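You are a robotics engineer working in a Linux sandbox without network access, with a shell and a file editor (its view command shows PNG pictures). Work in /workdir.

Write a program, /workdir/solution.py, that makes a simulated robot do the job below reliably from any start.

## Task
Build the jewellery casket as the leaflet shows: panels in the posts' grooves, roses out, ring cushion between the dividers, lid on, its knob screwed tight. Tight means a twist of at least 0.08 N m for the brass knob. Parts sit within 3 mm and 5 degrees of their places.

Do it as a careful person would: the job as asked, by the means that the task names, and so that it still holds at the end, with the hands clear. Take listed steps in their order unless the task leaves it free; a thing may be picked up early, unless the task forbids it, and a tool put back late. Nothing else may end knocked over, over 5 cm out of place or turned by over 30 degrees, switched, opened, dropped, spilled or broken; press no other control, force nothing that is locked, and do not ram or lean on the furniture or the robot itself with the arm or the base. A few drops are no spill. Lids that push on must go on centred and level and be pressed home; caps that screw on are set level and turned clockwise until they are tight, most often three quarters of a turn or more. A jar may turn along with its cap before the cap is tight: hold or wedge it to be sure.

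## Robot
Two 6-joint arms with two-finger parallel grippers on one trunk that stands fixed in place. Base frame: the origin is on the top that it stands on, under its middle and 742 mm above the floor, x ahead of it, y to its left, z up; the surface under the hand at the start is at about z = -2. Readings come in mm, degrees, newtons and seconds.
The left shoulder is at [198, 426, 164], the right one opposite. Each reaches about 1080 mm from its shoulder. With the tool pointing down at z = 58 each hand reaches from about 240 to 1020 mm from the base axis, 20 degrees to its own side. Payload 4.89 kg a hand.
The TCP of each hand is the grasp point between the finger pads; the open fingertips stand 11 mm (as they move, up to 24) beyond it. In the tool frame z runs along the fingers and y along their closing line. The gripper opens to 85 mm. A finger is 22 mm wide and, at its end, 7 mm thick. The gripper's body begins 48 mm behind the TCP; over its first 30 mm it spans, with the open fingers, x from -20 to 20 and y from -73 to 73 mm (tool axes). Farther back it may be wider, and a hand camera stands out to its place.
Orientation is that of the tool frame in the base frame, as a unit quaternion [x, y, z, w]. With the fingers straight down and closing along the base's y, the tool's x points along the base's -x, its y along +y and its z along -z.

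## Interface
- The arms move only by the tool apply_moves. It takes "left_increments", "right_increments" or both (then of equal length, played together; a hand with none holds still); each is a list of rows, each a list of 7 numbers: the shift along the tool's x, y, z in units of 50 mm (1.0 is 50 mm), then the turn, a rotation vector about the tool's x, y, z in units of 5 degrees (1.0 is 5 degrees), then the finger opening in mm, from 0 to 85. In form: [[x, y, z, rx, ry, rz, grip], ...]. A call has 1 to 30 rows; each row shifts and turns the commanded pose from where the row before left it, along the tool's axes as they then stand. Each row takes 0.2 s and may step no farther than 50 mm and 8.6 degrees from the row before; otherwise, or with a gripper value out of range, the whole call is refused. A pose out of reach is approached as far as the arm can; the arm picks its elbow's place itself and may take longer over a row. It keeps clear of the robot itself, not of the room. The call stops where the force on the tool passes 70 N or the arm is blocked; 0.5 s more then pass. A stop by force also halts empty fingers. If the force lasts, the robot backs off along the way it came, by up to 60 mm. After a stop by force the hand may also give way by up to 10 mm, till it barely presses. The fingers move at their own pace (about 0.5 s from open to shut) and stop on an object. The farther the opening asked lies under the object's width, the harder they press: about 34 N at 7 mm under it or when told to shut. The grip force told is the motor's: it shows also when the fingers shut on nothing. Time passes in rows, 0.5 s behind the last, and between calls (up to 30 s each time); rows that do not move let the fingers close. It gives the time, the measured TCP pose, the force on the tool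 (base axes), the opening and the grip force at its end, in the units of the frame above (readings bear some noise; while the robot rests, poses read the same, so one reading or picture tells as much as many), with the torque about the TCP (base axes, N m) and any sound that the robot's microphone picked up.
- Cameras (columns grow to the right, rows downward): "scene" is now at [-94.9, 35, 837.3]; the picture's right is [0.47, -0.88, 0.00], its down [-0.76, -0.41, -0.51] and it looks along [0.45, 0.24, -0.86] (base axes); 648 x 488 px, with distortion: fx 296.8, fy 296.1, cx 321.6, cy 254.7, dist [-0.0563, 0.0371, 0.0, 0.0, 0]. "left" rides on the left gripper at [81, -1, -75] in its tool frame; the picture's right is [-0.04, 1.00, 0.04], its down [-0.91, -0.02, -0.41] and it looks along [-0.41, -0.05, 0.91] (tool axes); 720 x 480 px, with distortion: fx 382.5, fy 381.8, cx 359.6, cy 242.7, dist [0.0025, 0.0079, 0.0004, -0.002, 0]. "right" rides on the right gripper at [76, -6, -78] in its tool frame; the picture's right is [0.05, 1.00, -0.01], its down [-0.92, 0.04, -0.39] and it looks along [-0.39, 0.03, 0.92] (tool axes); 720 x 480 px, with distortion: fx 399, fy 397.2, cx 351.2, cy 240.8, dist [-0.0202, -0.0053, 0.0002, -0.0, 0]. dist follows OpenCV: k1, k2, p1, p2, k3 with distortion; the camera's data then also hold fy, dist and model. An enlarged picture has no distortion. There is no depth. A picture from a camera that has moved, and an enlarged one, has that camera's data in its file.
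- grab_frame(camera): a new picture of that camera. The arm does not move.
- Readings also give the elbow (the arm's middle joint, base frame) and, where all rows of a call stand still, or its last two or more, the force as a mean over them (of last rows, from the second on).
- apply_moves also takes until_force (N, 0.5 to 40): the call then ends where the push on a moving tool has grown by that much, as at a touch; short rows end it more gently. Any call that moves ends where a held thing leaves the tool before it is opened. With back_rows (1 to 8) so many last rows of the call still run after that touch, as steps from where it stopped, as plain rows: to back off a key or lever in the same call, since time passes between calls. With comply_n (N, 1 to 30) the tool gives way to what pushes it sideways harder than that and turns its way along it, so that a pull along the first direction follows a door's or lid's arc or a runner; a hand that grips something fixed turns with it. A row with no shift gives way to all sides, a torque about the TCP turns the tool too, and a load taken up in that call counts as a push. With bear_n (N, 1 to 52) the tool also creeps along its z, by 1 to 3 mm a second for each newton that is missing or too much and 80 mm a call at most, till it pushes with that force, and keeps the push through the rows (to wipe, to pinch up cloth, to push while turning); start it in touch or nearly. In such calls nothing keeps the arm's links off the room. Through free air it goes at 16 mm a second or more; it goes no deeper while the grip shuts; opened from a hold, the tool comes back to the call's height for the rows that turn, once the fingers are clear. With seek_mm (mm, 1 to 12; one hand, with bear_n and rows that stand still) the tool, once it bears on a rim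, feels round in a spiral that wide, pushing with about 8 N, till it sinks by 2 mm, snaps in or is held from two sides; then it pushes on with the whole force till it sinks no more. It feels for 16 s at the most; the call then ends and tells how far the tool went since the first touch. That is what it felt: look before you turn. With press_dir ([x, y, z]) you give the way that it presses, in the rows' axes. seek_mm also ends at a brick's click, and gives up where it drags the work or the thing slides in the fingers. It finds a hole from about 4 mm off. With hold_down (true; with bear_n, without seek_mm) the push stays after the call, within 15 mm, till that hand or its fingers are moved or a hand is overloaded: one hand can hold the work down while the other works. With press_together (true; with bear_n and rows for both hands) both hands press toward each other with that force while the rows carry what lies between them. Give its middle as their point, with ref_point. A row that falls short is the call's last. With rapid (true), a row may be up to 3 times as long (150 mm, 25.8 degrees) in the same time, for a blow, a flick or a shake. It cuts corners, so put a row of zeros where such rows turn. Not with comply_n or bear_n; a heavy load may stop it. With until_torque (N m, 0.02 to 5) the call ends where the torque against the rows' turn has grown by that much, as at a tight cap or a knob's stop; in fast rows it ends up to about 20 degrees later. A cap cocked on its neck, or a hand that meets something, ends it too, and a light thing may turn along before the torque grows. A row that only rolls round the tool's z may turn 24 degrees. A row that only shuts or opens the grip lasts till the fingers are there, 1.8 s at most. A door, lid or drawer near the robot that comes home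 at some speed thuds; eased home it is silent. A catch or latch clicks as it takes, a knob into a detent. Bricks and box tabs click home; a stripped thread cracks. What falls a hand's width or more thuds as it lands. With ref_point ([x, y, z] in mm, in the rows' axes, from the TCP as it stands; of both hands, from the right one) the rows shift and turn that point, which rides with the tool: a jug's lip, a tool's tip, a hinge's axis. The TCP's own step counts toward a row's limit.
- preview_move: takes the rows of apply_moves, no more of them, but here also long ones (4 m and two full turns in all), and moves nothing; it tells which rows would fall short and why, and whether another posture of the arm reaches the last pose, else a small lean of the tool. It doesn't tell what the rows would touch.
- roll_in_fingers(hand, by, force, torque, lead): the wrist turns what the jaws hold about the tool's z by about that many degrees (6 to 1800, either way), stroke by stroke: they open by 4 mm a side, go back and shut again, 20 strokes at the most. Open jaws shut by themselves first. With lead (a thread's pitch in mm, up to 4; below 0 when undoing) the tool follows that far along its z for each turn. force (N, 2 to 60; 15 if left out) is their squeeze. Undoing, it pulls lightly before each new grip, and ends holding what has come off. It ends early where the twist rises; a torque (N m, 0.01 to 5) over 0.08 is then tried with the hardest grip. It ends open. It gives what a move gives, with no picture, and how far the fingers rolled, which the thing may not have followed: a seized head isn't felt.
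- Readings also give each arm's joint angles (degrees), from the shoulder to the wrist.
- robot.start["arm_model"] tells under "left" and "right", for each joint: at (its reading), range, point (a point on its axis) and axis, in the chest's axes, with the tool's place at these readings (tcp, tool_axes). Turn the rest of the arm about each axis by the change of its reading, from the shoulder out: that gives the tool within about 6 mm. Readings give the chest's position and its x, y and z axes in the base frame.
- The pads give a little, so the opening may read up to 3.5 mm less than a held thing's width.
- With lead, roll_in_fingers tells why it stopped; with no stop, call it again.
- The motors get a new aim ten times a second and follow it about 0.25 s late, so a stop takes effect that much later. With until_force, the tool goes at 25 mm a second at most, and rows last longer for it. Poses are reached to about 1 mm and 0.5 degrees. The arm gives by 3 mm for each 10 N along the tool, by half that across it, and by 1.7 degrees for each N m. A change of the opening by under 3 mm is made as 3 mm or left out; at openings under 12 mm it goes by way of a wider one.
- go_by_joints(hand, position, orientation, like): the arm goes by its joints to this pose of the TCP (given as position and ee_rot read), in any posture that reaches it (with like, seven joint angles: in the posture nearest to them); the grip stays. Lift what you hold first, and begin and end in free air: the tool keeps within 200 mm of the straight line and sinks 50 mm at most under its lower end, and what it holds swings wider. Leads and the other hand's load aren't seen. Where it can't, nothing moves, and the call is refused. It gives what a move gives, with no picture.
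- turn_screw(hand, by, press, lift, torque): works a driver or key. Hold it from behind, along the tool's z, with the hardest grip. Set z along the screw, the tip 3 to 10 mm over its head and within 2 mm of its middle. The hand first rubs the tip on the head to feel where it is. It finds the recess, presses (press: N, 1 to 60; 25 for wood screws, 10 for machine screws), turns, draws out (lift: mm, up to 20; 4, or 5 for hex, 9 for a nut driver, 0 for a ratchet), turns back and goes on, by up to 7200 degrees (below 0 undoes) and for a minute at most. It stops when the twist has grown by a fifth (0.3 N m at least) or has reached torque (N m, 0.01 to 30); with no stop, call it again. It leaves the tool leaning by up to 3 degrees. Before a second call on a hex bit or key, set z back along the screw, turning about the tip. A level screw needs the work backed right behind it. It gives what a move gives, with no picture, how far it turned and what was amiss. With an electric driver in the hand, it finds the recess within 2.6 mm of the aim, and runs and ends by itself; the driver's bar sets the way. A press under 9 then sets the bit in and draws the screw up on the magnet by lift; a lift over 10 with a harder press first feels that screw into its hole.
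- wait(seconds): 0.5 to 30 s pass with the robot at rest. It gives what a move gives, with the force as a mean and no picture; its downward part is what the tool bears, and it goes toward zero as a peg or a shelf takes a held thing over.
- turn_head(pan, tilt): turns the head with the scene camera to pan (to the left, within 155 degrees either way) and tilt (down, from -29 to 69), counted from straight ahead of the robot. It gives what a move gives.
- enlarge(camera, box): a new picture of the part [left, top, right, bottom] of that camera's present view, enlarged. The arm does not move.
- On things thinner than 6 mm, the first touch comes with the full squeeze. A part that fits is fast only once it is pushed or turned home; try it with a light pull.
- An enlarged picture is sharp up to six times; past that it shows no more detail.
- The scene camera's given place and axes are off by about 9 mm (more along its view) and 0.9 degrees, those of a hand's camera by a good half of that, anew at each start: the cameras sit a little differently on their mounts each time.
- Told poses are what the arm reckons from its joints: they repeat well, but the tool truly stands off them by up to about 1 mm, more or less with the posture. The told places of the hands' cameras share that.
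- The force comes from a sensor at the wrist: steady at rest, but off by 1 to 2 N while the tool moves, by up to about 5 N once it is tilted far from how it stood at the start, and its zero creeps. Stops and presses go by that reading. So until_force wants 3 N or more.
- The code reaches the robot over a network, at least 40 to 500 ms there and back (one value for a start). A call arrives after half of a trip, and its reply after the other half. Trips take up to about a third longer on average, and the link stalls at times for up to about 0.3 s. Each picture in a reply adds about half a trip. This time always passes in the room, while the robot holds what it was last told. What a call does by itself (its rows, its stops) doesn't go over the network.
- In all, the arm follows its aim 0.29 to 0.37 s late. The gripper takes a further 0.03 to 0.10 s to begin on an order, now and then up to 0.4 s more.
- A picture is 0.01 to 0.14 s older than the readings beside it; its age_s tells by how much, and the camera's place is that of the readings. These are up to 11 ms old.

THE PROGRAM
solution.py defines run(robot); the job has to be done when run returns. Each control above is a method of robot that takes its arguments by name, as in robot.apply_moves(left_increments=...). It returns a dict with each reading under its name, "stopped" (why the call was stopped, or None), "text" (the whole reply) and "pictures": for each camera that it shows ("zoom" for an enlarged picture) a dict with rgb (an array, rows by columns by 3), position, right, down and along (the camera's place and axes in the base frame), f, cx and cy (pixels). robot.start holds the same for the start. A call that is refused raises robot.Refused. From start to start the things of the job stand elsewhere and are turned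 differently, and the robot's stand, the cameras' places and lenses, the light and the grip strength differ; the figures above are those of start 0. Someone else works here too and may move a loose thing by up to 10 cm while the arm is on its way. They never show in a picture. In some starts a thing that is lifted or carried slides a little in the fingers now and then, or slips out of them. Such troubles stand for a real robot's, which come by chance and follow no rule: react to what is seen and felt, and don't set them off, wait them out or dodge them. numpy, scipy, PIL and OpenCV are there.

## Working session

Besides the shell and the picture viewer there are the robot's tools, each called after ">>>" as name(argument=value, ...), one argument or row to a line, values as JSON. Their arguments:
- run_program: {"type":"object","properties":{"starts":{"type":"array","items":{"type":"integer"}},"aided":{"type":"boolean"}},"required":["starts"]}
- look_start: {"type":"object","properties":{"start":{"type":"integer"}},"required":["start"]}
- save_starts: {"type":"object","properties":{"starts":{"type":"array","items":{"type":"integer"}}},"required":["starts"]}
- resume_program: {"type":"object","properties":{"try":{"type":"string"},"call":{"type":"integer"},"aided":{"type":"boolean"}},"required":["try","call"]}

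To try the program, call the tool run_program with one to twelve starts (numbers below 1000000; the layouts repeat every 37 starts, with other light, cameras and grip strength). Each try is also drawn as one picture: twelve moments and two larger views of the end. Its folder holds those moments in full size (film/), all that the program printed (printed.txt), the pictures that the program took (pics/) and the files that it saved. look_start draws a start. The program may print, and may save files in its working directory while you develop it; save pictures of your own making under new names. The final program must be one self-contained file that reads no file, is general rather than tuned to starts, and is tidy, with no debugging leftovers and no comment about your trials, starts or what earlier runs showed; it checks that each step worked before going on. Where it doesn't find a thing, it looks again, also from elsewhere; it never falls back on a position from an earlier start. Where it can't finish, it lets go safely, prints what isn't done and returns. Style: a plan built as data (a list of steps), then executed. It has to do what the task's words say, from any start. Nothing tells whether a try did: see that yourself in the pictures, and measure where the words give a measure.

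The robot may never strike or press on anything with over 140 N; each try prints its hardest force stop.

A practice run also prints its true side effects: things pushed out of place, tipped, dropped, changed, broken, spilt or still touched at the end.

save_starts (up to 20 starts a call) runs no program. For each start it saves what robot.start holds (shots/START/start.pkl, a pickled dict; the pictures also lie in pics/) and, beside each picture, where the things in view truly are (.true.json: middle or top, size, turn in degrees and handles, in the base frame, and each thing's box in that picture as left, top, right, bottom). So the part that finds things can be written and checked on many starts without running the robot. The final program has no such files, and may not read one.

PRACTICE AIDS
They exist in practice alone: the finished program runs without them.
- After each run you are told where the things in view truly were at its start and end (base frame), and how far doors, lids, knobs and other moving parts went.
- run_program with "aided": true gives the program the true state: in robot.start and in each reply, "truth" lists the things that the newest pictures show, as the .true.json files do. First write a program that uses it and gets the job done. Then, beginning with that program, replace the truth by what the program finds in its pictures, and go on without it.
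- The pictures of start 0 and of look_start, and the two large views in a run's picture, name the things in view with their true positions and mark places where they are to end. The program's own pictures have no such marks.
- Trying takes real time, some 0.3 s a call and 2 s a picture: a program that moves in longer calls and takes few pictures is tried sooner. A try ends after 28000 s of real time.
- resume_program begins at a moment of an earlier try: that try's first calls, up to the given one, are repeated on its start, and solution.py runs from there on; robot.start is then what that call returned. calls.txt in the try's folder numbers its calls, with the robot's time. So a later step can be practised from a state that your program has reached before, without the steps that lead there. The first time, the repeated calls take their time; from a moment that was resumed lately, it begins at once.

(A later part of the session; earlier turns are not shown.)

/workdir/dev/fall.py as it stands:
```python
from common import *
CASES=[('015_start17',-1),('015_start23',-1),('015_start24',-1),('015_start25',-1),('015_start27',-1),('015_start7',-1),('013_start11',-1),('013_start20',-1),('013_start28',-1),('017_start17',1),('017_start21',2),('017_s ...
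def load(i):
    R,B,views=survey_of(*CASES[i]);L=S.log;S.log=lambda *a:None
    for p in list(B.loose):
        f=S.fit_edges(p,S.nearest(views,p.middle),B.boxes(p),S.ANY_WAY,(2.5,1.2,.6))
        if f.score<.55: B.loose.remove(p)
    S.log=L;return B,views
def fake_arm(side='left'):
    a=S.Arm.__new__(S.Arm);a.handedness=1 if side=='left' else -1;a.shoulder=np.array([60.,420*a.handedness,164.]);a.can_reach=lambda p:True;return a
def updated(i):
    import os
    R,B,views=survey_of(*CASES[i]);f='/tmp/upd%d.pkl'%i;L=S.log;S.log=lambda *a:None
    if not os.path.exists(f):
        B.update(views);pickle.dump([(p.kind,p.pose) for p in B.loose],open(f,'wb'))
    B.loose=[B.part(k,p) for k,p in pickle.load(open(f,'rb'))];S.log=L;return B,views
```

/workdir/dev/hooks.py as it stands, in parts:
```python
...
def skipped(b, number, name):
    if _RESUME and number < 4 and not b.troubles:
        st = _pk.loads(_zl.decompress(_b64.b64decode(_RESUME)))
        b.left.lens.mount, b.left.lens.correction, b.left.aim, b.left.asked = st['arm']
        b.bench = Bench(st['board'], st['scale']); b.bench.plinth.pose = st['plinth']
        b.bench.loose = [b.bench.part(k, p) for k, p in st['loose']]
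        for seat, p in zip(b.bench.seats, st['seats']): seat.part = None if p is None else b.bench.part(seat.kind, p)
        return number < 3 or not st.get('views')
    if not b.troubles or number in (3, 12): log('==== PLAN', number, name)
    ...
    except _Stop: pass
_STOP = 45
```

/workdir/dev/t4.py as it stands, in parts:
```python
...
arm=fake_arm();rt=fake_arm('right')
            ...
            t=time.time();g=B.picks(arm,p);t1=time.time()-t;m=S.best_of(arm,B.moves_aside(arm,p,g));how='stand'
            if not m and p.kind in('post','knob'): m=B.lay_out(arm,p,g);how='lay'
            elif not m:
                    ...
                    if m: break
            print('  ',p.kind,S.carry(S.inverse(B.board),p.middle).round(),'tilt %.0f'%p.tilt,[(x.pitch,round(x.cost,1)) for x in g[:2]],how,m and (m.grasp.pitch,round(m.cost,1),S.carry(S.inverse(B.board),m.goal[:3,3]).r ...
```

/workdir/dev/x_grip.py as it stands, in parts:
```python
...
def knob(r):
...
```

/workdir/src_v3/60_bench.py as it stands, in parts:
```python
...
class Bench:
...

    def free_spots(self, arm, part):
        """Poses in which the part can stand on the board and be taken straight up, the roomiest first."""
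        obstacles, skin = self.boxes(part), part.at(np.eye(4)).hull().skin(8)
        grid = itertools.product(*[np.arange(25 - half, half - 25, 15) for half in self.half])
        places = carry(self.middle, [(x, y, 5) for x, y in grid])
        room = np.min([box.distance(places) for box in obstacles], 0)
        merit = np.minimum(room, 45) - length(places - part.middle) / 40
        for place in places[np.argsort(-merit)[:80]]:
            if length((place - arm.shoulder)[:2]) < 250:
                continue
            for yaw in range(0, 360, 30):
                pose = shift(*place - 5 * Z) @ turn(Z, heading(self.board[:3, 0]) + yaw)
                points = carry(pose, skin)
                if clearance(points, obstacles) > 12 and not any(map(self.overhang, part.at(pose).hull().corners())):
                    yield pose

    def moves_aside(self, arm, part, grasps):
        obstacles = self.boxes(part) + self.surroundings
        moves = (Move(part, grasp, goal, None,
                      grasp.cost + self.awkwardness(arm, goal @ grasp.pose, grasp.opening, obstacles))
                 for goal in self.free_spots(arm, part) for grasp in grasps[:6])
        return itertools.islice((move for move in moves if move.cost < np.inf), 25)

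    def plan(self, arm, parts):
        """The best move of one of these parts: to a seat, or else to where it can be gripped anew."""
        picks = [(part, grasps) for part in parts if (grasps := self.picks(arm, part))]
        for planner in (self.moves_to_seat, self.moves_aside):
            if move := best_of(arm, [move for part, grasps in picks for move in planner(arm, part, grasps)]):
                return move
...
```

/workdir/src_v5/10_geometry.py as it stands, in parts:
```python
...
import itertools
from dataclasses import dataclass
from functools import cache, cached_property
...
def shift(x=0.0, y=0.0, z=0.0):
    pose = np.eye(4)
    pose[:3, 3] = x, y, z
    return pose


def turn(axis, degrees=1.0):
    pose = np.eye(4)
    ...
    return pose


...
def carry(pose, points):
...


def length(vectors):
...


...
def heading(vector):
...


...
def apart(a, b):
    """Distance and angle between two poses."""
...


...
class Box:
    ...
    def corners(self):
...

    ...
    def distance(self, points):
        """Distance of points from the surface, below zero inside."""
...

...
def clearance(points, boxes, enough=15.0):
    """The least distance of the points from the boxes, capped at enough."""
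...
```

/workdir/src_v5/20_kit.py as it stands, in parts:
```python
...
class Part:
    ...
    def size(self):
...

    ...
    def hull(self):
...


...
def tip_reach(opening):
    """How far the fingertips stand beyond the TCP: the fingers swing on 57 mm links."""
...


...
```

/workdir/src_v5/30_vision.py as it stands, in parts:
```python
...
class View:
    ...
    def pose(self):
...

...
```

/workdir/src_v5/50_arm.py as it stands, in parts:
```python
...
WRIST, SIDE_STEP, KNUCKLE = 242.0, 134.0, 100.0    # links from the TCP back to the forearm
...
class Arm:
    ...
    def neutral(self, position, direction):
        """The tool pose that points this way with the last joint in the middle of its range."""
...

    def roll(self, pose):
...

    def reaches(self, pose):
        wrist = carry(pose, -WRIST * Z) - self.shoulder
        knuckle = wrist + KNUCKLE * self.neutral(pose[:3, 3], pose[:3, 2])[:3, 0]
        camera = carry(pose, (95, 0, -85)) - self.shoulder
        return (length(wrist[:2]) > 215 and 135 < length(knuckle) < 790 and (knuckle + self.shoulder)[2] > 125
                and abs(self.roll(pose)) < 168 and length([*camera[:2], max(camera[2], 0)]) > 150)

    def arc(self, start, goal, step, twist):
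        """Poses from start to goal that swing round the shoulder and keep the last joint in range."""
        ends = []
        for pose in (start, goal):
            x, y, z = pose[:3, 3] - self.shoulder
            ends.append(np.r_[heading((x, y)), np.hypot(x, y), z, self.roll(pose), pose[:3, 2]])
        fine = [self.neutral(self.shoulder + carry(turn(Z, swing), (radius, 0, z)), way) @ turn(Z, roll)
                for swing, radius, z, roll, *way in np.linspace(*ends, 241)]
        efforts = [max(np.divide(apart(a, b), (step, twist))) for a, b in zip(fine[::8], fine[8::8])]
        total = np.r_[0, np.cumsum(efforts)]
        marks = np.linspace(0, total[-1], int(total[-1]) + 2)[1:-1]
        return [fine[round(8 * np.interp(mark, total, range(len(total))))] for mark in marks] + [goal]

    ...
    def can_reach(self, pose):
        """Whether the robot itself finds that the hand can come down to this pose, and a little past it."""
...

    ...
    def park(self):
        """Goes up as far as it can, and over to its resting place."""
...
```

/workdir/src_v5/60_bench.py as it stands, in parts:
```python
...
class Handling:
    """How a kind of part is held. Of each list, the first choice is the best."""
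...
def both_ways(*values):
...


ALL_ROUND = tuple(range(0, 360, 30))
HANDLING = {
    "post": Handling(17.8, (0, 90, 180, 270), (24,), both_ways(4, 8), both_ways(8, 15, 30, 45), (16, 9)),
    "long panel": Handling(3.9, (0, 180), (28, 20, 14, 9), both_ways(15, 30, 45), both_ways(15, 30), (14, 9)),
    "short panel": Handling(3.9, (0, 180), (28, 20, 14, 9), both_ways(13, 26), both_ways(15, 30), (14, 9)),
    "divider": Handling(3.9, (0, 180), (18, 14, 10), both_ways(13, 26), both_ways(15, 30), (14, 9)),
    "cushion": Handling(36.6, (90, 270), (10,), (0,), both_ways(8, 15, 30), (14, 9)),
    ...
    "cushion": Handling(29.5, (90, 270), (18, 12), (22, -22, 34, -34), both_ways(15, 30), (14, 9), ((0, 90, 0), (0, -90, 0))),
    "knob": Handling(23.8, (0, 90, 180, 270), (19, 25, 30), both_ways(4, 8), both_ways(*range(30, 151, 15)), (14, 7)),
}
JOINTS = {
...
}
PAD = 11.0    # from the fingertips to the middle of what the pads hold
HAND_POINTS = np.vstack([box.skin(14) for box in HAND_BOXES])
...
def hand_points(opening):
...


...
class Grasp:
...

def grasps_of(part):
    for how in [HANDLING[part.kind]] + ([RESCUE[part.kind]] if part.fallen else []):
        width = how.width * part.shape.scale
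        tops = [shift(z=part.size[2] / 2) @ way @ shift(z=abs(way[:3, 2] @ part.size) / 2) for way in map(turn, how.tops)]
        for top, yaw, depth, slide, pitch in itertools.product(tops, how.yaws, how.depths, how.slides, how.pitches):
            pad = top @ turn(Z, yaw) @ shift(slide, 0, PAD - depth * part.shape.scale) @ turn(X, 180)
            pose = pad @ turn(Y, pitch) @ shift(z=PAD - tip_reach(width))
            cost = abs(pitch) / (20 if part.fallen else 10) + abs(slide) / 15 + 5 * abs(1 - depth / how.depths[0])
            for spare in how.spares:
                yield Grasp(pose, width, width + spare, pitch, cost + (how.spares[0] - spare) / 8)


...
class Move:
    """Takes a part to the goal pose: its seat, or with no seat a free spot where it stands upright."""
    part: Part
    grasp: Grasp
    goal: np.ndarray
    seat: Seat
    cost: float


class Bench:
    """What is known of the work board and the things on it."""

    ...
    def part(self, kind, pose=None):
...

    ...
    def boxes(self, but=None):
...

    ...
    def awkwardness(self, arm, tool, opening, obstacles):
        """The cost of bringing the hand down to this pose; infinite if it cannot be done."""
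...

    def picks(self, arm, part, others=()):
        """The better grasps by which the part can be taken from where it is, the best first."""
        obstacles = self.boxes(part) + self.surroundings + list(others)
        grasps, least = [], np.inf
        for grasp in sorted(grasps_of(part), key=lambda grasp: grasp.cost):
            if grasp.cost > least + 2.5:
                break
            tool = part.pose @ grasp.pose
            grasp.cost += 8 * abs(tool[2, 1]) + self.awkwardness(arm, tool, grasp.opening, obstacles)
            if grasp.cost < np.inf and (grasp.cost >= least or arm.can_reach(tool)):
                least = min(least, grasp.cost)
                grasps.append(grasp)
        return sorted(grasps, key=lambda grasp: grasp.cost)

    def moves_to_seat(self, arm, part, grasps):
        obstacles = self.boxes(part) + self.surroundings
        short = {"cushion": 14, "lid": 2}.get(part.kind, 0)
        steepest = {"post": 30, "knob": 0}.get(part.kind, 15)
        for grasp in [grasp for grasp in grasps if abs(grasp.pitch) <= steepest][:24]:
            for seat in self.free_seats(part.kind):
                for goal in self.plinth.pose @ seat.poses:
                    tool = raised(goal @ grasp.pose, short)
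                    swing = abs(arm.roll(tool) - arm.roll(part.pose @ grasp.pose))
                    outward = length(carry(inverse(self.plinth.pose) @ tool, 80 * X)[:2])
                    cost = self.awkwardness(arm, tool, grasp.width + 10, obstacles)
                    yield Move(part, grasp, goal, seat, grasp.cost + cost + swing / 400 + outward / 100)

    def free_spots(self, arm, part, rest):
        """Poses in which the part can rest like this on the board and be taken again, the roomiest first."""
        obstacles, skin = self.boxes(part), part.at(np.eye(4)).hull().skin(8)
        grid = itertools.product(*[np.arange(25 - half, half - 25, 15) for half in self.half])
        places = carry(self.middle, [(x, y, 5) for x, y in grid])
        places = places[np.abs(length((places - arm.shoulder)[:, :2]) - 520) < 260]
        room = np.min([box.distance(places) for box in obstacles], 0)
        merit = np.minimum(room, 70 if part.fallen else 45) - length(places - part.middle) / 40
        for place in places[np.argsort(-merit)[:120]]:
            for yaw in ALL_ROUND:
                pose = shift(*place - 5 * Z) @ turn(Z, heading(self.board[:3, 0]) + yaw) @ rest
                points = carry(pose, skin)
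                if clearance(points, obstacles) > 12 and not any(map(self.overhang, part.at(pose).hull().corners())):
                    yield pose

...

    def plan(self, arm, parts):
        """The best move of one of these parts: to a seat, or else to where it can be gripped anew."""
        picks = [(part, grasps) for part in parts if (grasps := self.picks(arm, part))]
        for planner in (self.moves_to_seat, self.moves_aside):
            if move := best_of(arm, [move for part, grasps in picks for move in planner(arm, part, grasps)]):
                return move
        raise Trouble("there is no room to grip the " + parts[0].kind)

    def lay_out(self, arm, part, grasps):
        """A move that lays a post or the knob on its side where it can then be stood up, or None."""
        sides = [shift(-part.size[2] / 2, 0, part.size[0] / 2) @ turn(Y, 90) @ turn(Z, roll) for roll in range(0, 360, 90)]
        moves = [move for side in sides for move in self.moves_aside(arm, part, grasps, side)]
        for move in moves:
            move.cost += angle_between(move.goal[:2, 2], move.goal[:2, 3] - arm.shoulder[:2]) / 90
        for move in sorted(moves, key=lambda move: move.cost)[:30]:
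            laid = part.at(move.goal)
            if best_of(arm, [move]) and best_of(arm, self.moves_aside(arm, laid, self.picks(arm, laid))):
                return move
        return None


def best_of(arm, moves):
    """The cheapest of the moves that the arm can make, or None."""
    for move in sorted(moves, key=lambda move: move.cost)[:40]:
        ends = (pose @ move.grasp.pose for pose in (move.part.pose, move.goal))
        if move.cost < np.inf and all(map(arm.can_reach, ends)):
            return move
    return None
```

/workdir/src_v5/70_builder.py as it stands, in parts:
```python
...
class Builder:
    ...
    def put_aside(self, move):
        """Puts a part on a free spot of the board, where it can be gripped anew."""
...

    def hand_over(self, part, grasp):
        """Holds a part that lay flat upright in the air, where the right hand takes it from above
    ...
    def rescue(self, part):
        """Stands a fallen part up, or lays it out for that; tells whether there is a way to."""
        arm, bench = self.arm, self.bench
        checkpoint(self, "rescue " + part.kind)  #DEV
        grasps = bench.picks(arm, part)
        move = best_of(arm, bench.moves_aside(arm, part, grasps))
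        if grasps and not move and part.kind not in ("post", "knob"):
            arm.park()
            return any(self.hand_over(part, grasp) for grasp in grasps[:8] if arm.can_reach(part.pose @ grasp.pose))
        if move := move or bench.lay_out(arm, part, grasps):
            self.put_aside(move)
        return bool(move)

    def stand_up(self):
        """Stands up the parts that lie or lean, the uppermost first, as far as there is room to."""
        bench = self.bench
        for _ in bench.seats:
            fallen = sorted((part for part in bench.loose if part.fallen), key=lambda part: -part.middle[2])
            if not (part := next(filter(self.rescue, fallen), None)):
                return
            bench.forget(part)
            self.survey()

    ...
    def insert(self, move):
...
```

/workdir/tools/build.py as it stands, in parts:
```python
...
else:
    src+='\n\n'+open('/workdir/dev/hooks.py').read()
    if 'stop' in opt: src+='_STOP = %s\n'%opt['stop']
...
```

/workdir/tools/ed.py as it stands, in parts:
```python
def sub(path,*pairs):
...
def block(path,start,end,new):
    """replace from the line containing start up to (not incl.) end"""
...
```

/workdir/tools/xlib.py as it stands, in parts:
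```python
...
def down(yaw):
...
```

```bash
cd /workdir && (python dev/t4.py 0 1 2 3 4 5 6 > /tmp/t4_old_a.txt 2>&1 &) ; python dev/t4.py 7 8 9 10 11 12 > /tmp/t4_old_b.txt 2>&1; sleep 20; cat /tmp/t4_old_?.txt | cut -c1-190; cat src/45_fallen.py | sed -n 60,125p
```

```text
0 ('015_start17', -1) {}
   short panel [-222. -124.   13.] tilt 89 [(15, np.float64(2.8)), (0, np.float64(3.0))] over [ 15. -15.  24.] [-26.   0.  45.] 1 (0, np.float64(8.4), [250.0, -164.0, 0.0], 'lean 0') 2 4 s
   divider [-223.   -2.    9.] tilt 69 [] stand None 3 3 s
   knob [ 264. -112.   11.] tilt 69 [(-45, np.float64(3.4)), (45, np.float64(3.7))] stand (-30, np.float64(7.5), [295.0, -104.0, 0.0], 'lean 39') 2 2 s
   post [  94. -172.    9.] tilt 89 [(-90, np.float64(9.9)), (-105, np.float64(10.4))] stand (75, np.float64(19.7), [280.0, -74.0, 0.0], 'lean 14') 5 11 s
1 ('015_start23', -1) {}
   long panel [-219.   92.    9.] tilt 70 [] stand None 3 3 s
   short panel [-228. -101.   13.] tilt 91 [(0, np.float64(6.0)), (0, np.float64(6.0))] over [-36. -19.  24.] [13.  0. 45.] 1 (0, np.float64(11.0), [135.0, -86.0, 0.0], 'lean 0') 4 5 s
   post [  28. -106.   16.] tilt 105 [(-60, np.float64(5.6)), (75, np.float64(5.7))] stand (75, np.float64(10.4), [285.0, -116.0, 0.0], 'lean 30') 3 6 s
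   knob [ 250. -165.   12.] tilt 179 [(150, np.float64(13.7)), (-150, np.float64(13.8))] lay (-105, np.float64(19.2), [274.0, -125.0, 11.0], 'lean 74') 3 15 s
2 ('015_start24', -1) {}
   divider [-224.   -5.   14.] tilt 86 [] stand None 3 3 s
   long panel [-239.   23.   14.] tilt 86 [(0, np.float64(7.2)), (15, np.float64(7.3))] over [-60. -18.  24.] [ 0.  0. 45.] 1 (0, np.float64(10.2), [234.0, -150.0, 0.0], 'lean 0') 5 7 s
   knob [ 359. -103.    3.] tilt 70 [(60, np.float64(4.5)), (60, np.float64(4.6))] stand (-30, np.float64(8.9), [294.0, -90.0, 0.0], 'lean 40') 2 3 s
   post [  29. -150.   22.] tilt 90 [(-30, np.float64(4.9)), (60, np.float64(4.9))] stand (-30, np.float64(6.0), [294.0, -90.0, 0.0], 'lean 60') 4 5 s
7 ('013_start20', -1) {}
   post [  38. -138.   26.] tilt 44 [(8, np.float64(2.3)), (15, np.float64(2.4))] stand (8, np.float64(2.5), [244.0, -99.0, 0.0], 'lean 36') 5 6 s
8 ('013_start28', -1) {}
   post [ -58. -100.    8.] tilt 90 [(90, np.float64(8.8)), (90, np.float64(8.9))] lay (90, np.float64(9.5), [-109.0, -120.0, 8.0], 'lean 1') 5 16 s
9 ('017_start17', 1) {}
10 ('017_start21', 2) {}
11 ('017_start29', -1) {}
   knob [ 230. -123.   12.] tilt 92 [(-90, np.float64(5.4)), (-90, np.float64(5.5))] lay (-90, np.float64(7.3), [230.0, -115.0, 11.0], 'lean 2') 0 27 s
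12 ('017_start31', 4) {}
                found.append((support.max() * np.sqrt(length(edge[1] - edge[0])), edge))
    edges = []
    for _, edge in sorted(found, key=lambda each: -each[0]):
        if all(length(edge.mean(0) - other.mean(0)) > 3 for other in edges):
            edges.append(edge)
    return edges


def boxes_along(edge, half):
    """The poses of a box of this half size that has the edge on one of its own, flush with an end."""
    span, poses = length(edge[1] - edge[0]), []
    for order in itertools.permutations(range(3)):
        sides = half[list(order)]
        if span - 6 < 2 * sides[2] < 4 * span:
            axes = np.eye(4)[[*order, 3]]
            axes[0] *= np.linalg.det(axes)
            poses += [frame(a, b - a, (0.6, 0.3, 0.74)) @ ROLLS @ shift(*sides) @ axes for a, b in (edge, edge[::-1])]
    return np.reshape(poses, (-1, 4, 4))


def box_guesses(sketches, edges, half):
    """For each edge, the pose of a box of this half size that suits the views best; the best first."""
    spans, guesses = length(np.diff(BOX_EDGES, axis=1)[:, 0] * half), []
    for edge in edges:
        if not len(poses := boxes_along(edge, half)):
            continue
        ribs = np.einsum("nij,ekj->neki", poses[:, :3, :3], BOX_EDGES * half) + poses[:, None, None, :3, 3]
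        totals = 0
        for sketch in sketches_near(sketches, edge[0]):
            eye = np.einsum("nij,ni->nj", poses[:, :3, :3], sketch.view.eye - poses[:, :3, 3])
            facing = (eye[:, None] * BOX_EDGES.mean(1) > half).any(-1)
            totals = totals + (np.array(sketch.bears_out(ribs, 2.5)) * facing) @ spans
        support = totals[0] / (totals[1] + 4 * half.sum())
        guesses.append((support.max(), poses[support.argmax()]))
    return [pose for support, pose in sorted(guesses, key=lambda guess: -guess[0]) if support > 0.35]


def knob_guesses(model, chart, views):
    """The knob as it may lie where the views agree best on a patch of brass."""
    patches = [(score, carry(spot, z * Z)) for z in range(3, 100, 3)
               for score, spot in chart.matches(chart.cut(views, brassy, z), (20, 20), 6, [0], 3)]
    middles, guesses = [], []
    for _, middle in sorted(patches, key=lambda patch: -patch[0]):
        if all(length((middle - other)[:2]) > 40 for other in middles):
            middles.append(middle)
    ways = [turn(Z, yaw) @ turn(Y, tilt) for yaw in range(0, 360, 24) for tilt in (70, 90)] + FLIPS[:2]
    for middle in middles[:4]:
        poses = shift(*middle) @ ways @ shift(z=-0.58 * model.size[2])
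        fits = sorted(fit_edges(model.at(pose), nearest(views, middle), (), ANY_WAY, (3.0, 1.5, 0.7)) for pose in poses)
        guesses += [model.at(fit.pose) for fit in fits[-3:]]
    return guesses


def fallen_guesses(model, chart, sketches, edges):
    """Parts like the model, in the poses in which it may lie."""
    if model.kind == "knob":
        return knob_guesses(model, chart, [sketch.view for sketch in sketches])
    body, poses = model.body, []
    for pose in box_guesses(sketches, edges, body.half):
        if all(length((pose - other)[:3, 3]) > 1.5 for other in poses):
            poses.append(pose)
    flips = FLIPS[:2] if model.kind in ("post", "lid") else FLIPS[:1]
    return [model.at(pose @ flip @ inverse(body.pose)) for pose in poses for flip in flips]
```

```bash
cd /workdir && python - <<'EOF'
import sys;sys.path.insert(0,'tools')
from ed import *
block('src/50_arm.py','    def reaches(','    def arc(','''    def reaches(self, pose):
        """Whether the arm can take this pose, clear of its own base and of the trunk."""
        wrist = carry(pose, -WRIST * Z)
        knuckle = wrist + KNUCKLE * self.neutral(pose[:3, 3], pose[:3, 2])[:3, 0]
        camera = carry(pose, (95, 0, -85)) - self.shoulder
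        return (length((wrist - self.shoulder)[:2]) > 215 and 202 < length(knuckle - self.shoulder) < 790
                and knuckle[2] > 125 and min(length(wrist[:2]), length(knuckle[:2])) > 70
                and abs(self.roll(pose)) < 168 and length([*camera[:2], max(camera[2], 0)]) > 150)

''')
sub('src/60_bench.py','''    "knob": Handling(23.8, (0, 90, 180, 270), (19, 25, 30), both_ways(4, 8), both_ways(*range(30, 151, 15)), (14, 7)),
''','',
'''def grasps_of(part):
    for how in''','''def knob_grasps(knob):
    """The ways to hold a fallen knob across its head; the farther in on the pads, the better."""
    width, head = knob.size[0], shift(z=(KNOB_PROFILE[3][1] + KNOB_PROFILE[4][1]) / 2 * knob.shape.scale)
    for yaw, pitch in itertools.product(ALL_ROUND, range(-165, 181, 15)):
        way = head @ turn(Z, yaw) @ turn(X, 180) @ turn(Y, pitch)
        for bite, slide, spare in itertools.product((9, 7, 5.5, 4.5), both_ways(3, 6), (14, 7)):
            cost = abs(pitch) / 60 + 1.2 * max(9 - bite, abs(slide) - 2) + (14 - spare) / 8
            yield Grasp(way @ shift(slide, 0, bite - tip_reach(width)), width, width + spare, pitch, cost)


def grasps_of(part):
    if part.kind == "knob" and part.fallen:
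        yield from knob_grasps(part)
        return
    for how in''')
block('src/60_bench.py','    def picks(','    def moves_to_seat(','''    def picks(self, arm, part, others=()):
        """The better grasps by which the part can be taken from where it is, the best first."""
        obstacles = self.boxes(part) + self.surroundings + list(others)
        grasps, least = [], np.inf
        for grasp in sorted(grasps_of(part), key=lambda grasp: grasp.cost):
            if grasp.cost > least + (6 if part.fallen else 2.5):
                break
            tool = part.pose @ grasp.pose
            grasp.cost += 8 * abs(tool[2, 1]) + self.awkwardness(arm, tool, grasp.opening, obstacles)
            if grasp.cost < np.inf and (grasp.cost >= least or arm.can_reach(tool)):
                least = min(least, grasp.cost)
                grasps.append(grasp)
        return sorted(grasps, key=lambda grasp: grasp.cost)

''')
block('src/60_bench.py','    def free_spots(','    def plan(','''    def free_spots(self, arm, part):
        """The roomiest places on the board within easy reach, some way apart."""
        grid = itertools.product(*[np.arange(25 - half, half - 25, 10) for half in self.half])
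        places = carry(self.middle, [(x, y, 0) for x, y in grid])
        room = np.min([box.distance(places + 5 * Z) for box in self.boxes(part) + self.surroundings[2:]], 0)
        stretch = np.abs(length((places - arm.shoulder)[:, :2]) - 520)
        merit = np.minimum(room, 50) - stretch / 25 - length(places - part.middle) / 80
        spots = []
        for index in np.argsort(-merit):
            if stretch[index] < 280 and room[index] > 20 and all(length(places[index] - spot) > 28 for spot in spots):
                spots.append(places[index])
        return spots[:16]

    def moves_aside(self, arm, part, grasps, rest=np.eye(4)):
        """For each pose in which the part can rest like this on a free spot, the best move there."""
        obstacles, skin = self.boxes(part), part.at(np.eye(4)).hull().skin(8)
        ways = {}
        for grasp in grasps:
            tool = rest @ grasp.pose
            if abs(tool[2, 1]) < 0.1 and carry(tool, hand_points(round(grasp.opening)))[:, 2].min() > 1.5:
                ways.setdefault(tuple(tool[:3, :3].round(1).flat), grasp)
        for spot, yaw in itertools.product(self.free_spots(arm, part) if ways else (), ALL_ROUND):
            goal = shift(*spot) @ turn(Z, heading(self.board[:3, 0]) + yaw) @ rest
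            if clearance(carry(goal, skin), obstacles) > 12 and not any(map(self.overhang, part.at(goal).hull().corners())):
                yield min(Move(part, grasp, goal, None, grasp.cost + self.awkwardness(
                    arm, goal @ grasp.pose, grasp.opening, obstacles + self.surroundings)) for grasp in list(ways.values())[:5])

''')
block('src/60_bench.py','    def lay_out(',None,'''    def lay_out(self, arm, part, grasps):
        """A move that lays a post or the knob on its side where it can then be stood up.

        Failing that, one that takes it upside down to a roomier spot, or None."""
        side = shift(-part.size[2] / 2, 0, part.size[0] / 2) @ turn(Y, 90)
        moves = [move for roll in HANDLING[part.kind].yaws
                 for move in self.moves_aside(arm, part, grasps, side @ turn(Z, roll))]
        tried = []
        for move in sorted(moves):
            laid = part.at(move.goal)
            if len(tried) < 20 and all(length(laid.top - top) > 8 for top in tried) and best_of(arm, [move]):
                tried.append(laid.top)
                if best_of(arm, self.moves_aside(arm, laid, self.picks(arm, laid))):
                    return move
        return best_of(arm, self.moves_aside(arm, part, grasps, shift(z=part.size[2]) @ turn(X, 180)))


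def best_of(arm, moves):
    """The cheapest of the moves that the arm can make, or None."""
    for move in sorted(moves)[:40]:
        ends = (pose @ move.grasp.pose for pose in (move.part.pose, move.goal))
        if move.cost < np.inf and all(map(arm.can_reach, ends)):
            return move
    return None
''')
sub('src/60_bench.py','''    seat: Seat
    cost: float
''','''    seat: Seat
    cost: float

    def __lt__(self, other):
        return self.cost < other.cost
''')
sub('dev/fall.py',"('017_start31',4)]","('017_start31',4),('019_start194',2),('019_start194',3),('019_start194',-1),('019_start196',5),('019_start196',6),('019_start196',2)]")
EOF
grep -n "survey$" runs/019_start196/log.txt; cat /tmp/t4_old_a.txt | tail -n +15 | cut -c1-190;  (python dev/t4.py 13 14 15  > /tmp/t4_a.txt 2>&1 &) ; timeout 500 python dev/t4.py 16 17 18 11 8 > /tmp/t4_b.txt 2>&1; cat /tmp/t4_?.txt | cut -c1-190
```

```text
24:[101 124] ==== STEP 1 survey
115:[174 250] ==== STEP 3 survey
225:[405 574] ==== STEP 8 survey
339:[500 710] ==== STEP 10 survey
427:[570 838] ==== STEP 12 survey
693:[1094 1636] ==== STEP 23 survey
731:[1191 1769] ==== STEP 25 survey
756:[1266 1877] ==== STEP 27 survey
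788:[1354 2003] ==== STEP 29 survey
815:[1433 2117] ==== STEP 31 survey
   post [  29. -150.   22.] tilt 90 [(-30, np.float64(4.9)), (60, np.float64(4.9))] stand (-30, np.float64(6.0), [294.0, -90.0, 0.0], 'lean 60') 4 5 s
3 ('015_start25', -1) {}
   long panel [-224.   22.   14.] tilt 89 [(0, np.float64(6.4)), (0, np.float64(6.4))] over [45. 19. 24.] [-0. -0. 45.] 1 (0, np.float64(9.3), [300.0, -102.0, 0.0], 'lean 0') 3 6 s
   divider [-225.  -78.    9.] tilt 63 [] stand None 3 3 s
   divider [-223.  -21.   13.] tilt 49 [] stand None 5 5 s
13 ('019_start194', 2) {}
   knob [250. -56.  11.] tilt 69 [(-75, np.float64(3.2)), (-60, np.float64(3.5))] stand (-15, np.float64(7.3), [224.0, 85.0, 0.0], 'lean 54') 13 18 s
14 ('019_start194', 3) {}
   knob [257. -34.  13.] tilt 180 [(180, np.float64(8.7)), (180, np.float64(8.7))] lay (180, np.float64(10.2), [224.0, 85.0, 25.0], 'lean 0') 23 29 s
15 ('019_start194', -1) {}
   knob [251. -28.  13.] tilt 180 [(180, np.float64(8.3)), (180, np.float64(8.3))] lay (180, np.float64(11.6), [224.0, 85.0, 25.0], 'lean 0') 24 29 s
16 ('019_start196', 5) {}
   knob [264. -43.  13.] tilt 180 [(180, np.float64(8.5)), (180, np.float64(8.5))] lay (-105, np.float64(21.1), [161.0, -110.0, 11.0], 'lean 75') 24 156 s
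17 ('019_start196', 6) {}
   knob [282. -96.  11.] tilt 88 [(-90, np.float64(4.5)), (-90, np.float64(4.9))] stand (75, np.float64(20.2), [280.0, -146.0, 0.0], 'lean 13') 7 9 s
18 ('019_start196', 2) {}
   post [ 51. -87.  17.] tilt 106 [(-105, np.float64(6.9)), (-105, np.float64(7.0))] lay (-105, np.float64(9.1), [-100.0, -126.0, 8.0], 'lean 1') 1 12 s
11 ('017_start29', -1) {}
   knob [ 230. -123.   12.] tilt 92 [(-90, np.float64(6.2)), (-105, np.float64(6.3))] lay (-90, np.float64(6.3), [268.0, -71.0, 11.0], 'lean 2') 6 21 s
8 ('013_start28', -1) {}
   post [ -58. -100.    8.] tilt 90 [(90, np.float64(8.8)), (90, np.float64(8.9))] lay (90, np.float64(8.8), [-164.0, 9.0, 8.0], 'lean 1') 4 12 s
```

```bash
cd /workdir && python - <<'EOF'
import sys;sys.path.insert(0,'tools')
from ed import *
sub('src/50_arm.py','''    def arc(self''','''    def strain(self, points):
        """How far these points lie from the middle of the arm's range."""
        return np.abs(length((points - self.shoulder)[..., :2]) - 520)

    def arc(self''')
block('src/60_bench.py','    def free_spots(','    def moves_aside(','''    def free_spots(self, arm, part):
        """The roomiest places on the board within easy reach, some way apart."""
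        grid = np.array(list(itertools.product(*[np.arange(25 - half, half - 25, 10) for half in self.half], [0])))
        places = carry(self.middle, grid)
        room = np.min([box.distance(places + 5 * Z) for box in self.boxes(part)], 0)
        rim = (self.half - np.abs(grid[:, :2])).min(1)
        merit = np.minimum(room, 50) + np.minimum(rim, 70) / 2 - arm.strain(places) / 25 - length(places - part.middle) / 80
        spots = []
        for index in np.argsort(-merit):
            if room[index] > 20 and all(length(places[index] - spot) > 28 for spot in spots):
                spots.append(places[index])
        return spots[:20]

''')
block('src/60_bench.py','    def lay_out(','def best_of(','''    def way_up(self, arm, part, grasps):
        """The first of the moves that stand a post or the knob up with the most ease, or None.

        It may first be laid on its side elsewhere, or taken out of a cramped corner upside down."""
        options = [best_of(arm, self.moves_aside(arm, part, grasps))]
        side = shift(-part.size[2] / 2, 0, part.size[0] / 2) @ turn(Y, 90)
        tried = []
        for move in sorted(move for roll in HANDLING[part.kind].yaws
                           for move in self.moves_aside(arm, part, grasps, side @ turn(Z, roll))):
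            if len(tried) == 12 or any(option and option.cost < max(move.cost, 9) + DETOUR for option in options):
                break
            laid = part.at(move.goal)
            if all(length(laid.top - top) > 15 for top in tried) and best_of(arm, [move]):
                tried.append(laid.top)
                if onward := best_of(arm, self.moves_aside(arm, laid, self.picks(arm, laid))):
                    options.append(replace(move, cost=max(move.cost, onward.cost) + DETOUR))
        moves = self.moves_aside(arm, part, grasps, shift(z=part.size[2]) @ turn(X, 180))
        if move := best_of(arm, [move for move in moves if arm.strain(move.goal[:3, 3]) < arm.strain(part.middle) - 80]):
            options.append(replace(move, cost=move.cost + 2 * DETOUR))
        return min(filter(None, options), default=None)


''')
sub('src/60_bench.py','PAD = 11.0 ','DETOUR = 4.0    # the cost of one more move\nPAD = 11.0 ','max(move.cost, 9) + DETOUR','max(move.cost, 9) + DETOUR + 0.5')
sub('src/10_geometry.py','import dataclass','import dataclass, replace')
block('src/70_builder.py','''        move = best_of(arm, bench.moves_aside(arm, part, grasps))
        if grasps and not move''','    def stand_up(','''        if part.kind in ("post", "knob"):
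            move = bench.way_up(arm, part, grasps)
        elif not (move := best_of(arm, bench.moves_aside(arm, part, grasps))) and grasps:
            arm.park()
            return any(self.hand_over(part, grasp) for grasp in grasps[:8] if arm.can_reach(part.pose @ grasp.pose))
        if move:
            self.put_aside(move)
        return bool(move)

''')
sub('dev/t4.py',"if not m and p.kind in('post','knob'): m=B.lay_out(arm,p,g);how='lay'","if p.kind in('post','knob'): m=B.way_up(arm,p,g);how=m and 'to %.0f'%p.at(m.goal).tilt","[(x.pitch,round(x.cost,1))","[(x.pitch,round(float(x.cost),1))","round(m.cost,1)","round(float(m.cost),1)")
EOF
(timeout 570 python dev/t4.py 13 14 15 0 1 > /tmp/t4_a.txt 2>&1 &) ; timeout 570 python dev/t4.py 16 17 18 11 8 2 7 > /tmp/t4_b.txt 2>&1; cat /tmp/t4_?.txt | cut -c1-190
```

```text
13 ('019_start194', 2) {}
   knob [250. -56.  11.] tilt 69 [(-75, 3.2), (-60, 3.5)] to 0 (-15, 7.3, [224.0, 35.0, 0.0], 'lean 54') 9 26 s
14 ('019_start194', 3) {}
   knob [257. -34.  13.] tilt 180 [(180, 8.7), (180, 8.7)] to 180 (180, 18.2, [-146.0, 35.0, 25.0], 'lean 0') 16 24 s
15 ('019_start194', -1) {}
   knob [251. -28.  13.] tilt 180 [(180, 8.3), (180, 8.3)] to 180 (180, 19.6, [-146.0, 35.0, 25.0], 'lean 0') 17 25 s
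0 ('015_start17', -1) {}
   short panel [-222. -124.   13.] tilt 89 [(15, 2.8), (0, 3.0)] over [ 15. -15.  24.] [-26.   0.  45.] 1 (0, 8.4, [245.0, -164.0, 0.0], 'lean 0') 3 4 s
   divider [-223.   -2.    9.] tilt 69 [] stand None 3 3 s
   knob [ 264. -112.   11.] tilt 69 [(75, 3.5), (60, 3.9)] to 0 (-30, 8.7, [-135.0, -14.0, 0.0], 'lean 39') 10 22 s
   post [  94. -172.    9.] tilt 89 [(-90, 9.9), (-105, 10.4)] to 90 (-90, 14.0, [-74.0, -104.0, 9.0], 'lean 3') 5 25 s
1 ('015_start23', -1) {}
   long panel [-219.   92.    9.] tilt 70 [] stand None 3 3 s
   short panel [-228. -101.   13.] tilt 91 [(0, 6.0), (0, 6.0)] over [-36. -19.  24.] [13.  0. 45.] 1 (0, 11.0, [100.0, -101.0, 0.0], 'lean 0') 4 5 s
   post [  28. -106.   16.] tilt 105 [(-60, 5.6), (75, 5.7)] to 0 (75, 10.4, [250.0, -81.0, 0.0], 'lean 30') 4 14 s
   knob [ 250. -165.   12.] tilt 179 [(165, 11.0), (165, 11.2)] to 180 (165, 21.0, [-140.0, -41.0, 25.0], 'lean 15') 8 58 s
16 ('019_start196', 5) {}
   knob [264. -43.  13.] tilt 180 [(180, 8.5), (180, 8.5)] to 180 (180, 20.6, [-140.0, -36.0, 24.0], 'lean 0') 14 48 s
17 ('019_start196', 6) {}
   knob [282. -96.  11.] tilt 88 [(-90, 4.5), (-90, 4.9)] to 90 (-90, 15.2, [-129.0, -41.0, 11.0], 'lean 2') 7 211 s
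18 ('019_start196', 2) {}
   post [ 51. -87.  17.] tilt 106 [(-105, 6.9), (-105, 7.0)] to 90 (-105, 13.7, [-104.0, -131.0, 8.0], 'lean 1') 1 27 s
11 ('017_start29', -1) {}
   knob [ 230. -123.   12.] tilt 92 [(-90, 6.2), (-105, 6.3)] to 90 (-90, 14.4, [-125.0, -120.0, 11.0], 'lean 2') 6 222 s
8 ('013_start28', -1) {}
   post [ -58. -100.    8.] tilt 90 [(90, 8.8), (90, 8.9)] to 90 (90, 12.8, [-164.0, 9.0, 8.0], 'lean 1') 4 12 s
2 ('015_start24', -1) {}
   divider [-224.   -5.   14.] tilt 86 [] stand None 3 3 s
   long panel [-239.   23.   14.] tilt 86 [(0, 7.2), (15, 7.3)] over [-60. -18.  24.] [ 0.  0. 45.] 1 (0, 10.2, [224.0, -165.0, 0.0], 'lean 0') 5 7 s
   knob [ 359. -103.    3.] tilt 70 [(60, 4.1), (60, 4.5)] to 0 (60, 9.3, [304.0, -165.0, -0.0], 'lean 10') 4 12 s
   post [  29. -150.   22.] tilt 90 [(-30, 4.9), (60, 4.9)] to 0 (-30, 5.5, [-136.0, 5.0, -0.0], 'lean 60') 4 15 s
```

```bash
cd /workdir && python - <<'EOF'
import sys;sys.path.insert(0,'tools')
from ed import *
sub('src/60_bench.py','''        for bite, slide, spare in itertools.product((9''','''        if abs((knob.pose @ way)[2, 1]) > 0.3:
            continue
        for bite, slide, spare in itertools.product((9''','len(tried) == 12','len(tried) == 8')
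sub('dev/hooks.py',"        b.bench = Bench(st['board']","        if apart(b.left.aim, b.left.pose)[0] > 3: b.left.aim, b.left.asked = b.left.pose, min(85, b.left.opening)\n        b.bench = Bench(st['board']",'_STOP = 45','_STOP = 70')
EOF
python tools/build.py resume=019_start194:17
```

```text
resume at call 870
2236 lines
```

>>> resume_program(
  try="019_start194",
  call=820,
)

```text
start 194: the program ran to its end; ended at 1864 s after 211 calls; force stops 0; side effects: none; picture: runs/021_start194/film.png
truly, at the start (base frame, mm): corner post middle [425.0, 418.0, 37.0], turned 60.0 degrees; corner post middle [362.0, 363.0, 38.0], turned 140.0 degrees; corner post middle [323.0, 331.0, 38.0], turned 40.0 degrees; corner post middle [261.0, 281.0, 37.0], turned 92.0 degrees; long rose panel middle [623.0, 363.0, 31.0], turned 40.0 degrees; long rose panel middle [652.0, 329.0, 31.0], turned 40.0 degrees; short rose panel middle [507.0, 500.0, 31.0], turned -140.0 degrees; short rose panel middle [594.0, 397.0, 31.0], turned 14.0 degrees; divider middle [548.0, 450.0, 23.0], turned 29.0 degrees; divider middle [565.0, 432.0, 23.0], turned -140.0 degrees; ring cushion middle [212.0, 215.0, 21.0], turned -147.0 degrees; casket lid middle [284.0, 82.0, 27.0], turned 30.0 degrees; brass knob middle [145.0, 134.0, 19.0], turned -26.0 degrees; casket leaflet middle [568.0, 45.0, 130.0], turned -142.0 degrees; casket plinth middle [434.0, 239.0, 18.0], turned -140.0 degrees; blue work board middle [409.0, 269.0, 9.0], turned -140.0 degrees
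truly, at the end (base frame, mm): corner post middle [407.0, 149.0, 43.0], turned 42.0 degrees; corner post middle [341.0, 227.0, 43.0], turned -49.0 degrees; short rose panel middle [374.0, 188.0, 48.0], turned -50.0 degrees; casket lid middle [433.0, 238.0, 78.0], turned 39.0 degrees; brass knob middle [433.0, 238.0, 93.0], turned 104.0 degrees; casket plinth middle [434.0, 239.0, 18.0], turned -140.0 degrees; blue work board middle [409.0, 269.0, 9.0], turned -140.0 degrees; casket leaflet middle [568.0, 45.0, 130.0], turned -142.0 degrees
The casket is built.
```

```bash
cd /workdir; grep -v "settle\|screw\|preview" runs/021_start194/log.txt | cut -c1-170 | head -70
```

```text
[45 1329] ==== STEP 1 survey
[45 1329] plinth match 0.404
[45 1329] track 0.80 [ 0.01 -0.23 -0.02  0.01  0.01  0.13]
[45 1329] recheck knob 0.04 [-0.52  0.41 -0.37 -0.21  0.4  -0.23]
[45 1329] standing knob match 0.57 fit 0.24 cover 1.00 (174.9 -58.8 8.0 yaw -139.8 tilt 0.1)
[45 1329] standing knob match 0.54 fit 0.46 cover 1.00 (210.6 119.6 3.2 yaw -143.8 tilt 0.1)
[45 1329] standing knob match 0.39 fit 0.19 cover 1.00 (211.8 -103.7 6.1 yaw -139.6 tilt 0.0)
[45 1329] standing knob match 0.37 fit 0.25 cover 0.92 (181.5 -69.0 5.6 yaw -141.7 tilt 0.1)
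[45 1329] standing knob match 0.32 fit 0.17 cover 0.50 (166.1 -52.0 5.9 yaw -139.8 tilt 0.0)
[45 1329] standing knob match 0.32 fit 0.19 cover 0.45 (257.6 35.0 4.3 yaw -140.3 tilt 0.0)
[45 1329] standing knob match 0.31 fit 0.18 cover 1.00 (200.2 -89.9 6.0 yaw -139.6 tilt 0.0)
[45 1329] standing knob match 0.31 fit 0.18 cover 0.47 (246.9 48.0 4.8 yaw -139.3 tilt 0.0)
[45 1329] standing knob match 0.25 fit 0.23 cover 0.70 (320.8 333.4 3.8 yaw -133.0 tilt 0.1)
[45 1329] standing knob match 0.25 fit 0.20 cover 0.57 (283.5 301.5 5.1 yaw -146.8 tilt 0.1)
[45 1329] fallen [('knob', 0.68, [206, 120, 17], 69)]
[45 1329] reseat lid 0.87
[45 1329] survey ['knob']
[45 1329] ==== PLAN 4 stand up what lies
[45 1329] ==== STEP 2 rescue knob
[50 1329] ASIDE knob (194.9 121.6 12.6 yaw 171.6 tilt 68.7) pitch -15 cost 7.3 (285.5 67.0 5.9 yaw 130.4 tilt 0.0)
[58 1378] measure knob 0.68 0.68 [-0.07  0.21  0.24 -0.27 -0.37  7.44] (195.1 121.3 12.6 yaw -168.3 tilt 69.1)
[58 1378] measure knob 0.71 0.71 [ 0.36 -0.06  0.3  -0.06  0.16 -0.  ] (195.2 121.3 13.1 yaw -168.5 tilt 69.0)
[61 1386] feel 30.5 of 31.5 False 4.0 [ 1.   3.4 -0.9] [0.42 0.24 0.03] [ 1.27  0.49 -0.13 -0.  ]
[62 1388] gripped 23.2 [1.  3.8 2.9]
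[63 1392] feel -15.3 of -16.0 False 5.0 [ 1.1  3.8 -2.1] [0.43 0.31 0.04] [-0.21 -0.15 -0.1   0.04]
[66 1401] feel 16.1 of 15.5 False 4.0 [ 0.3 -1.4 -0.5] [-0.08  0.23  0.02] [ 0.24 -0.06 -0.13  0.34]
[67 1404] feel 8.4 of 17.4 True 3.5 [ 0.4 -1.4  0.2] [-0.1   0.19  0.02] [-2.37  0.03 -0.13  0.34]
[68 1406] opened 31.9 [ 0.4 -1.  -0.1]
[114 1456] ==== STEP 3 survey
[114 1456] plinth match 0.402
[114 1456] track 0.81 [ 0.02  0.03 -0.05 -0.    0.02 -0.  ]
[114 1456] standing knob match 0.71 fit 0.74 cover 1.00 (285.1 66.9 6.5 yaw -140.0 tilt 0.2)
[114 1456] reseat lid 0.89
[114 1456] survey ['knob']
[114 1456] ==== PLAN 5 stand the posts in the plinth
[114 1456] ==== PLAN 6 slide the long panels into the grooves, roses out
[114 1456] ==== PLAN 7 slide the short panels into the grooves, roses out
[114 1456] ==== PLAN 8 stand the dividers in the lining
[114 1456] ==== PLAN 9 lay the ring cushion between the dividers
[114 1456] ==== PLAN 10 put the lid on
[114 1456] ==== PLAN 11 start the knob on its stud
[114 1456] ==== STEP 4 knob
[120 1456] MOVE knob (285.1 66.9 6.5 yaw -140.0 tilt 0.2) pitch 0 cost 0.9 (433.0 238.8 80.2 yaw -109.5 tilt 0.1) True
[126 1469] measure lid 0.94 0.92 [-0.04 -0.31  0.03 -0.01 -0.08 -0.09] (434.1 238.8 66.2 yaw 40.9 tilt 0.1)
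[126 1469] fitting -0.304 1.033 0.432 [-0.39 -0.39 -0.22 -0.22  1.12  0.95  0.95  1.12]
[134 1479] measure knob 0.56 0.38 [-0.84 -0.08  0.08  0.01 -0.03 -6.09] (285.7 67.5 5.9 yaw -146.1 tilt 0.0)
[134 1479] measure knob 0.71 0.71 [ 0.53  0.79  0.08 -0.03  0.    0.  ] (285.7 66.5 6.0 yaw -146.1 tilt 0.0)
[137 1487] feel 32.9 of 31.9 False 4.0 [ 0.3  0.  -0.4] [0.03 0.06 0.03] [-0.5  -0.01 -0.07 -0.08]
[138 1489] gripped 23.2 [0.8 0.2 0.1]
[139 1492] feel -16.5 of -16.0 False 5.0 [ 0.3 -0.2 -1.3] [0.01 0.08 0.06] [0.52 0.12 0.   0.  ]
[143 1505] feel 14.7 of 18.9 True 3.0 [ 0.6 -0.4 -0.1] [-0.03  0.1   0.03] [-0.66  0.1   0.07  0.02]
[143 1505] gauge 0.743
[146 1507] measure knob 0.67 0.67 [ 0.48  0.47  0.03 -0.34 -0.15 -0.02] (430.6 239.7 99.5 yaw -109.2 tilt 0.6)
[146 1507] hold [-0.18 -0.39 -0.16  0.15  0.6   0.02]
[148 1514] feel 5.3 of 5.5 False 3.0 [ 0.5 -0.3 -0.6] [-0.    0.11  0.04] [-0.01 -0.34  0.29  0.05]
[148 1514] PECK [0. 0.] [0. 0.] False [ 0.1  -0.16 -2.97]
[150 1534] opened 34.8 [ 0.7 -0.4 -0.6]
[159 1544] measure knob 0.76 0.72 [-0.76 -0.03  0.07  0.35 -0.23  4.86] (434.1 239.5 85.1 yaw -104.3 tilt 0.1)
[159 1544] INSPECT knob [-0.96  0.83  4.86  0.07  0.19  5.24]
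[162 1555] feel 45.5 of 45.2 False 4.0 [ 0.5 -0.2 -0.1] [-0.06  0.11  0.04] [ 0.21  0.08 -0.11 -0.29]
[166 1589] feel -0.2 of -0.9 False 4.0 [ 0.4 -0.6 -0.7] [-0.1   0.08  0.03] [ 0.8   0.01 -0.01 -0.4 ]
[170 1624] feel -0.2 of -0.8 False 4.0 [ 0.   0.3 -0.7] [0.   0.01 0.04] [ 0.38 -0.14  0.1   0.4 ]
[174 1659] feel 0.7 of -0.0 False 4.0 [ 0.5 -0.3 -0.9] [-0.05  0.09  0.01] [ 1.49 -1.79 -0.01  0.06]
[178 1693] feel -0.2 of -0.4 False 4.0 [ 0.4 -0.3 -0.3] [-0.06  0.07  0.06] [ 0.92 -1.51 -0.44  0.06]
[182 1728] feel -0.4 of -0.7 False 4.0 [ 0.3 -0.2 -0.7] [-0.04  0.06  0.02] [ 0.4  -2.46  0.01 -0.06]
[186 1762] feel 0.0 of -0.5 False 4.0 [ 0.1  0.  -0.4] [-0.01  0.04  0.02] [-0.11 -1.69 -0.12  0.06]
[190 1797] feel 0.4 of 0.0 False 4.0 [ 0.3 -0.2 -0.4] [-0.03  0.08  0.05] [ 0.95 -2.12 -0.44 -0.29]
[194 1832] feel -0.6 of -0.6 False 4.0 [ 0.4 -0.1 -0.5] [-0.01  0.07  0.03] [ 1.17 -2.75 -0.12 -0.29]
[196 1846] gripped 22.8 [ 0.4 -0.2 -0.5]
[197 1848] twist 1.9 of -40.0 True [ 0.9  0.2 -0.6] [ 0.03  0.1  -0.02]
```

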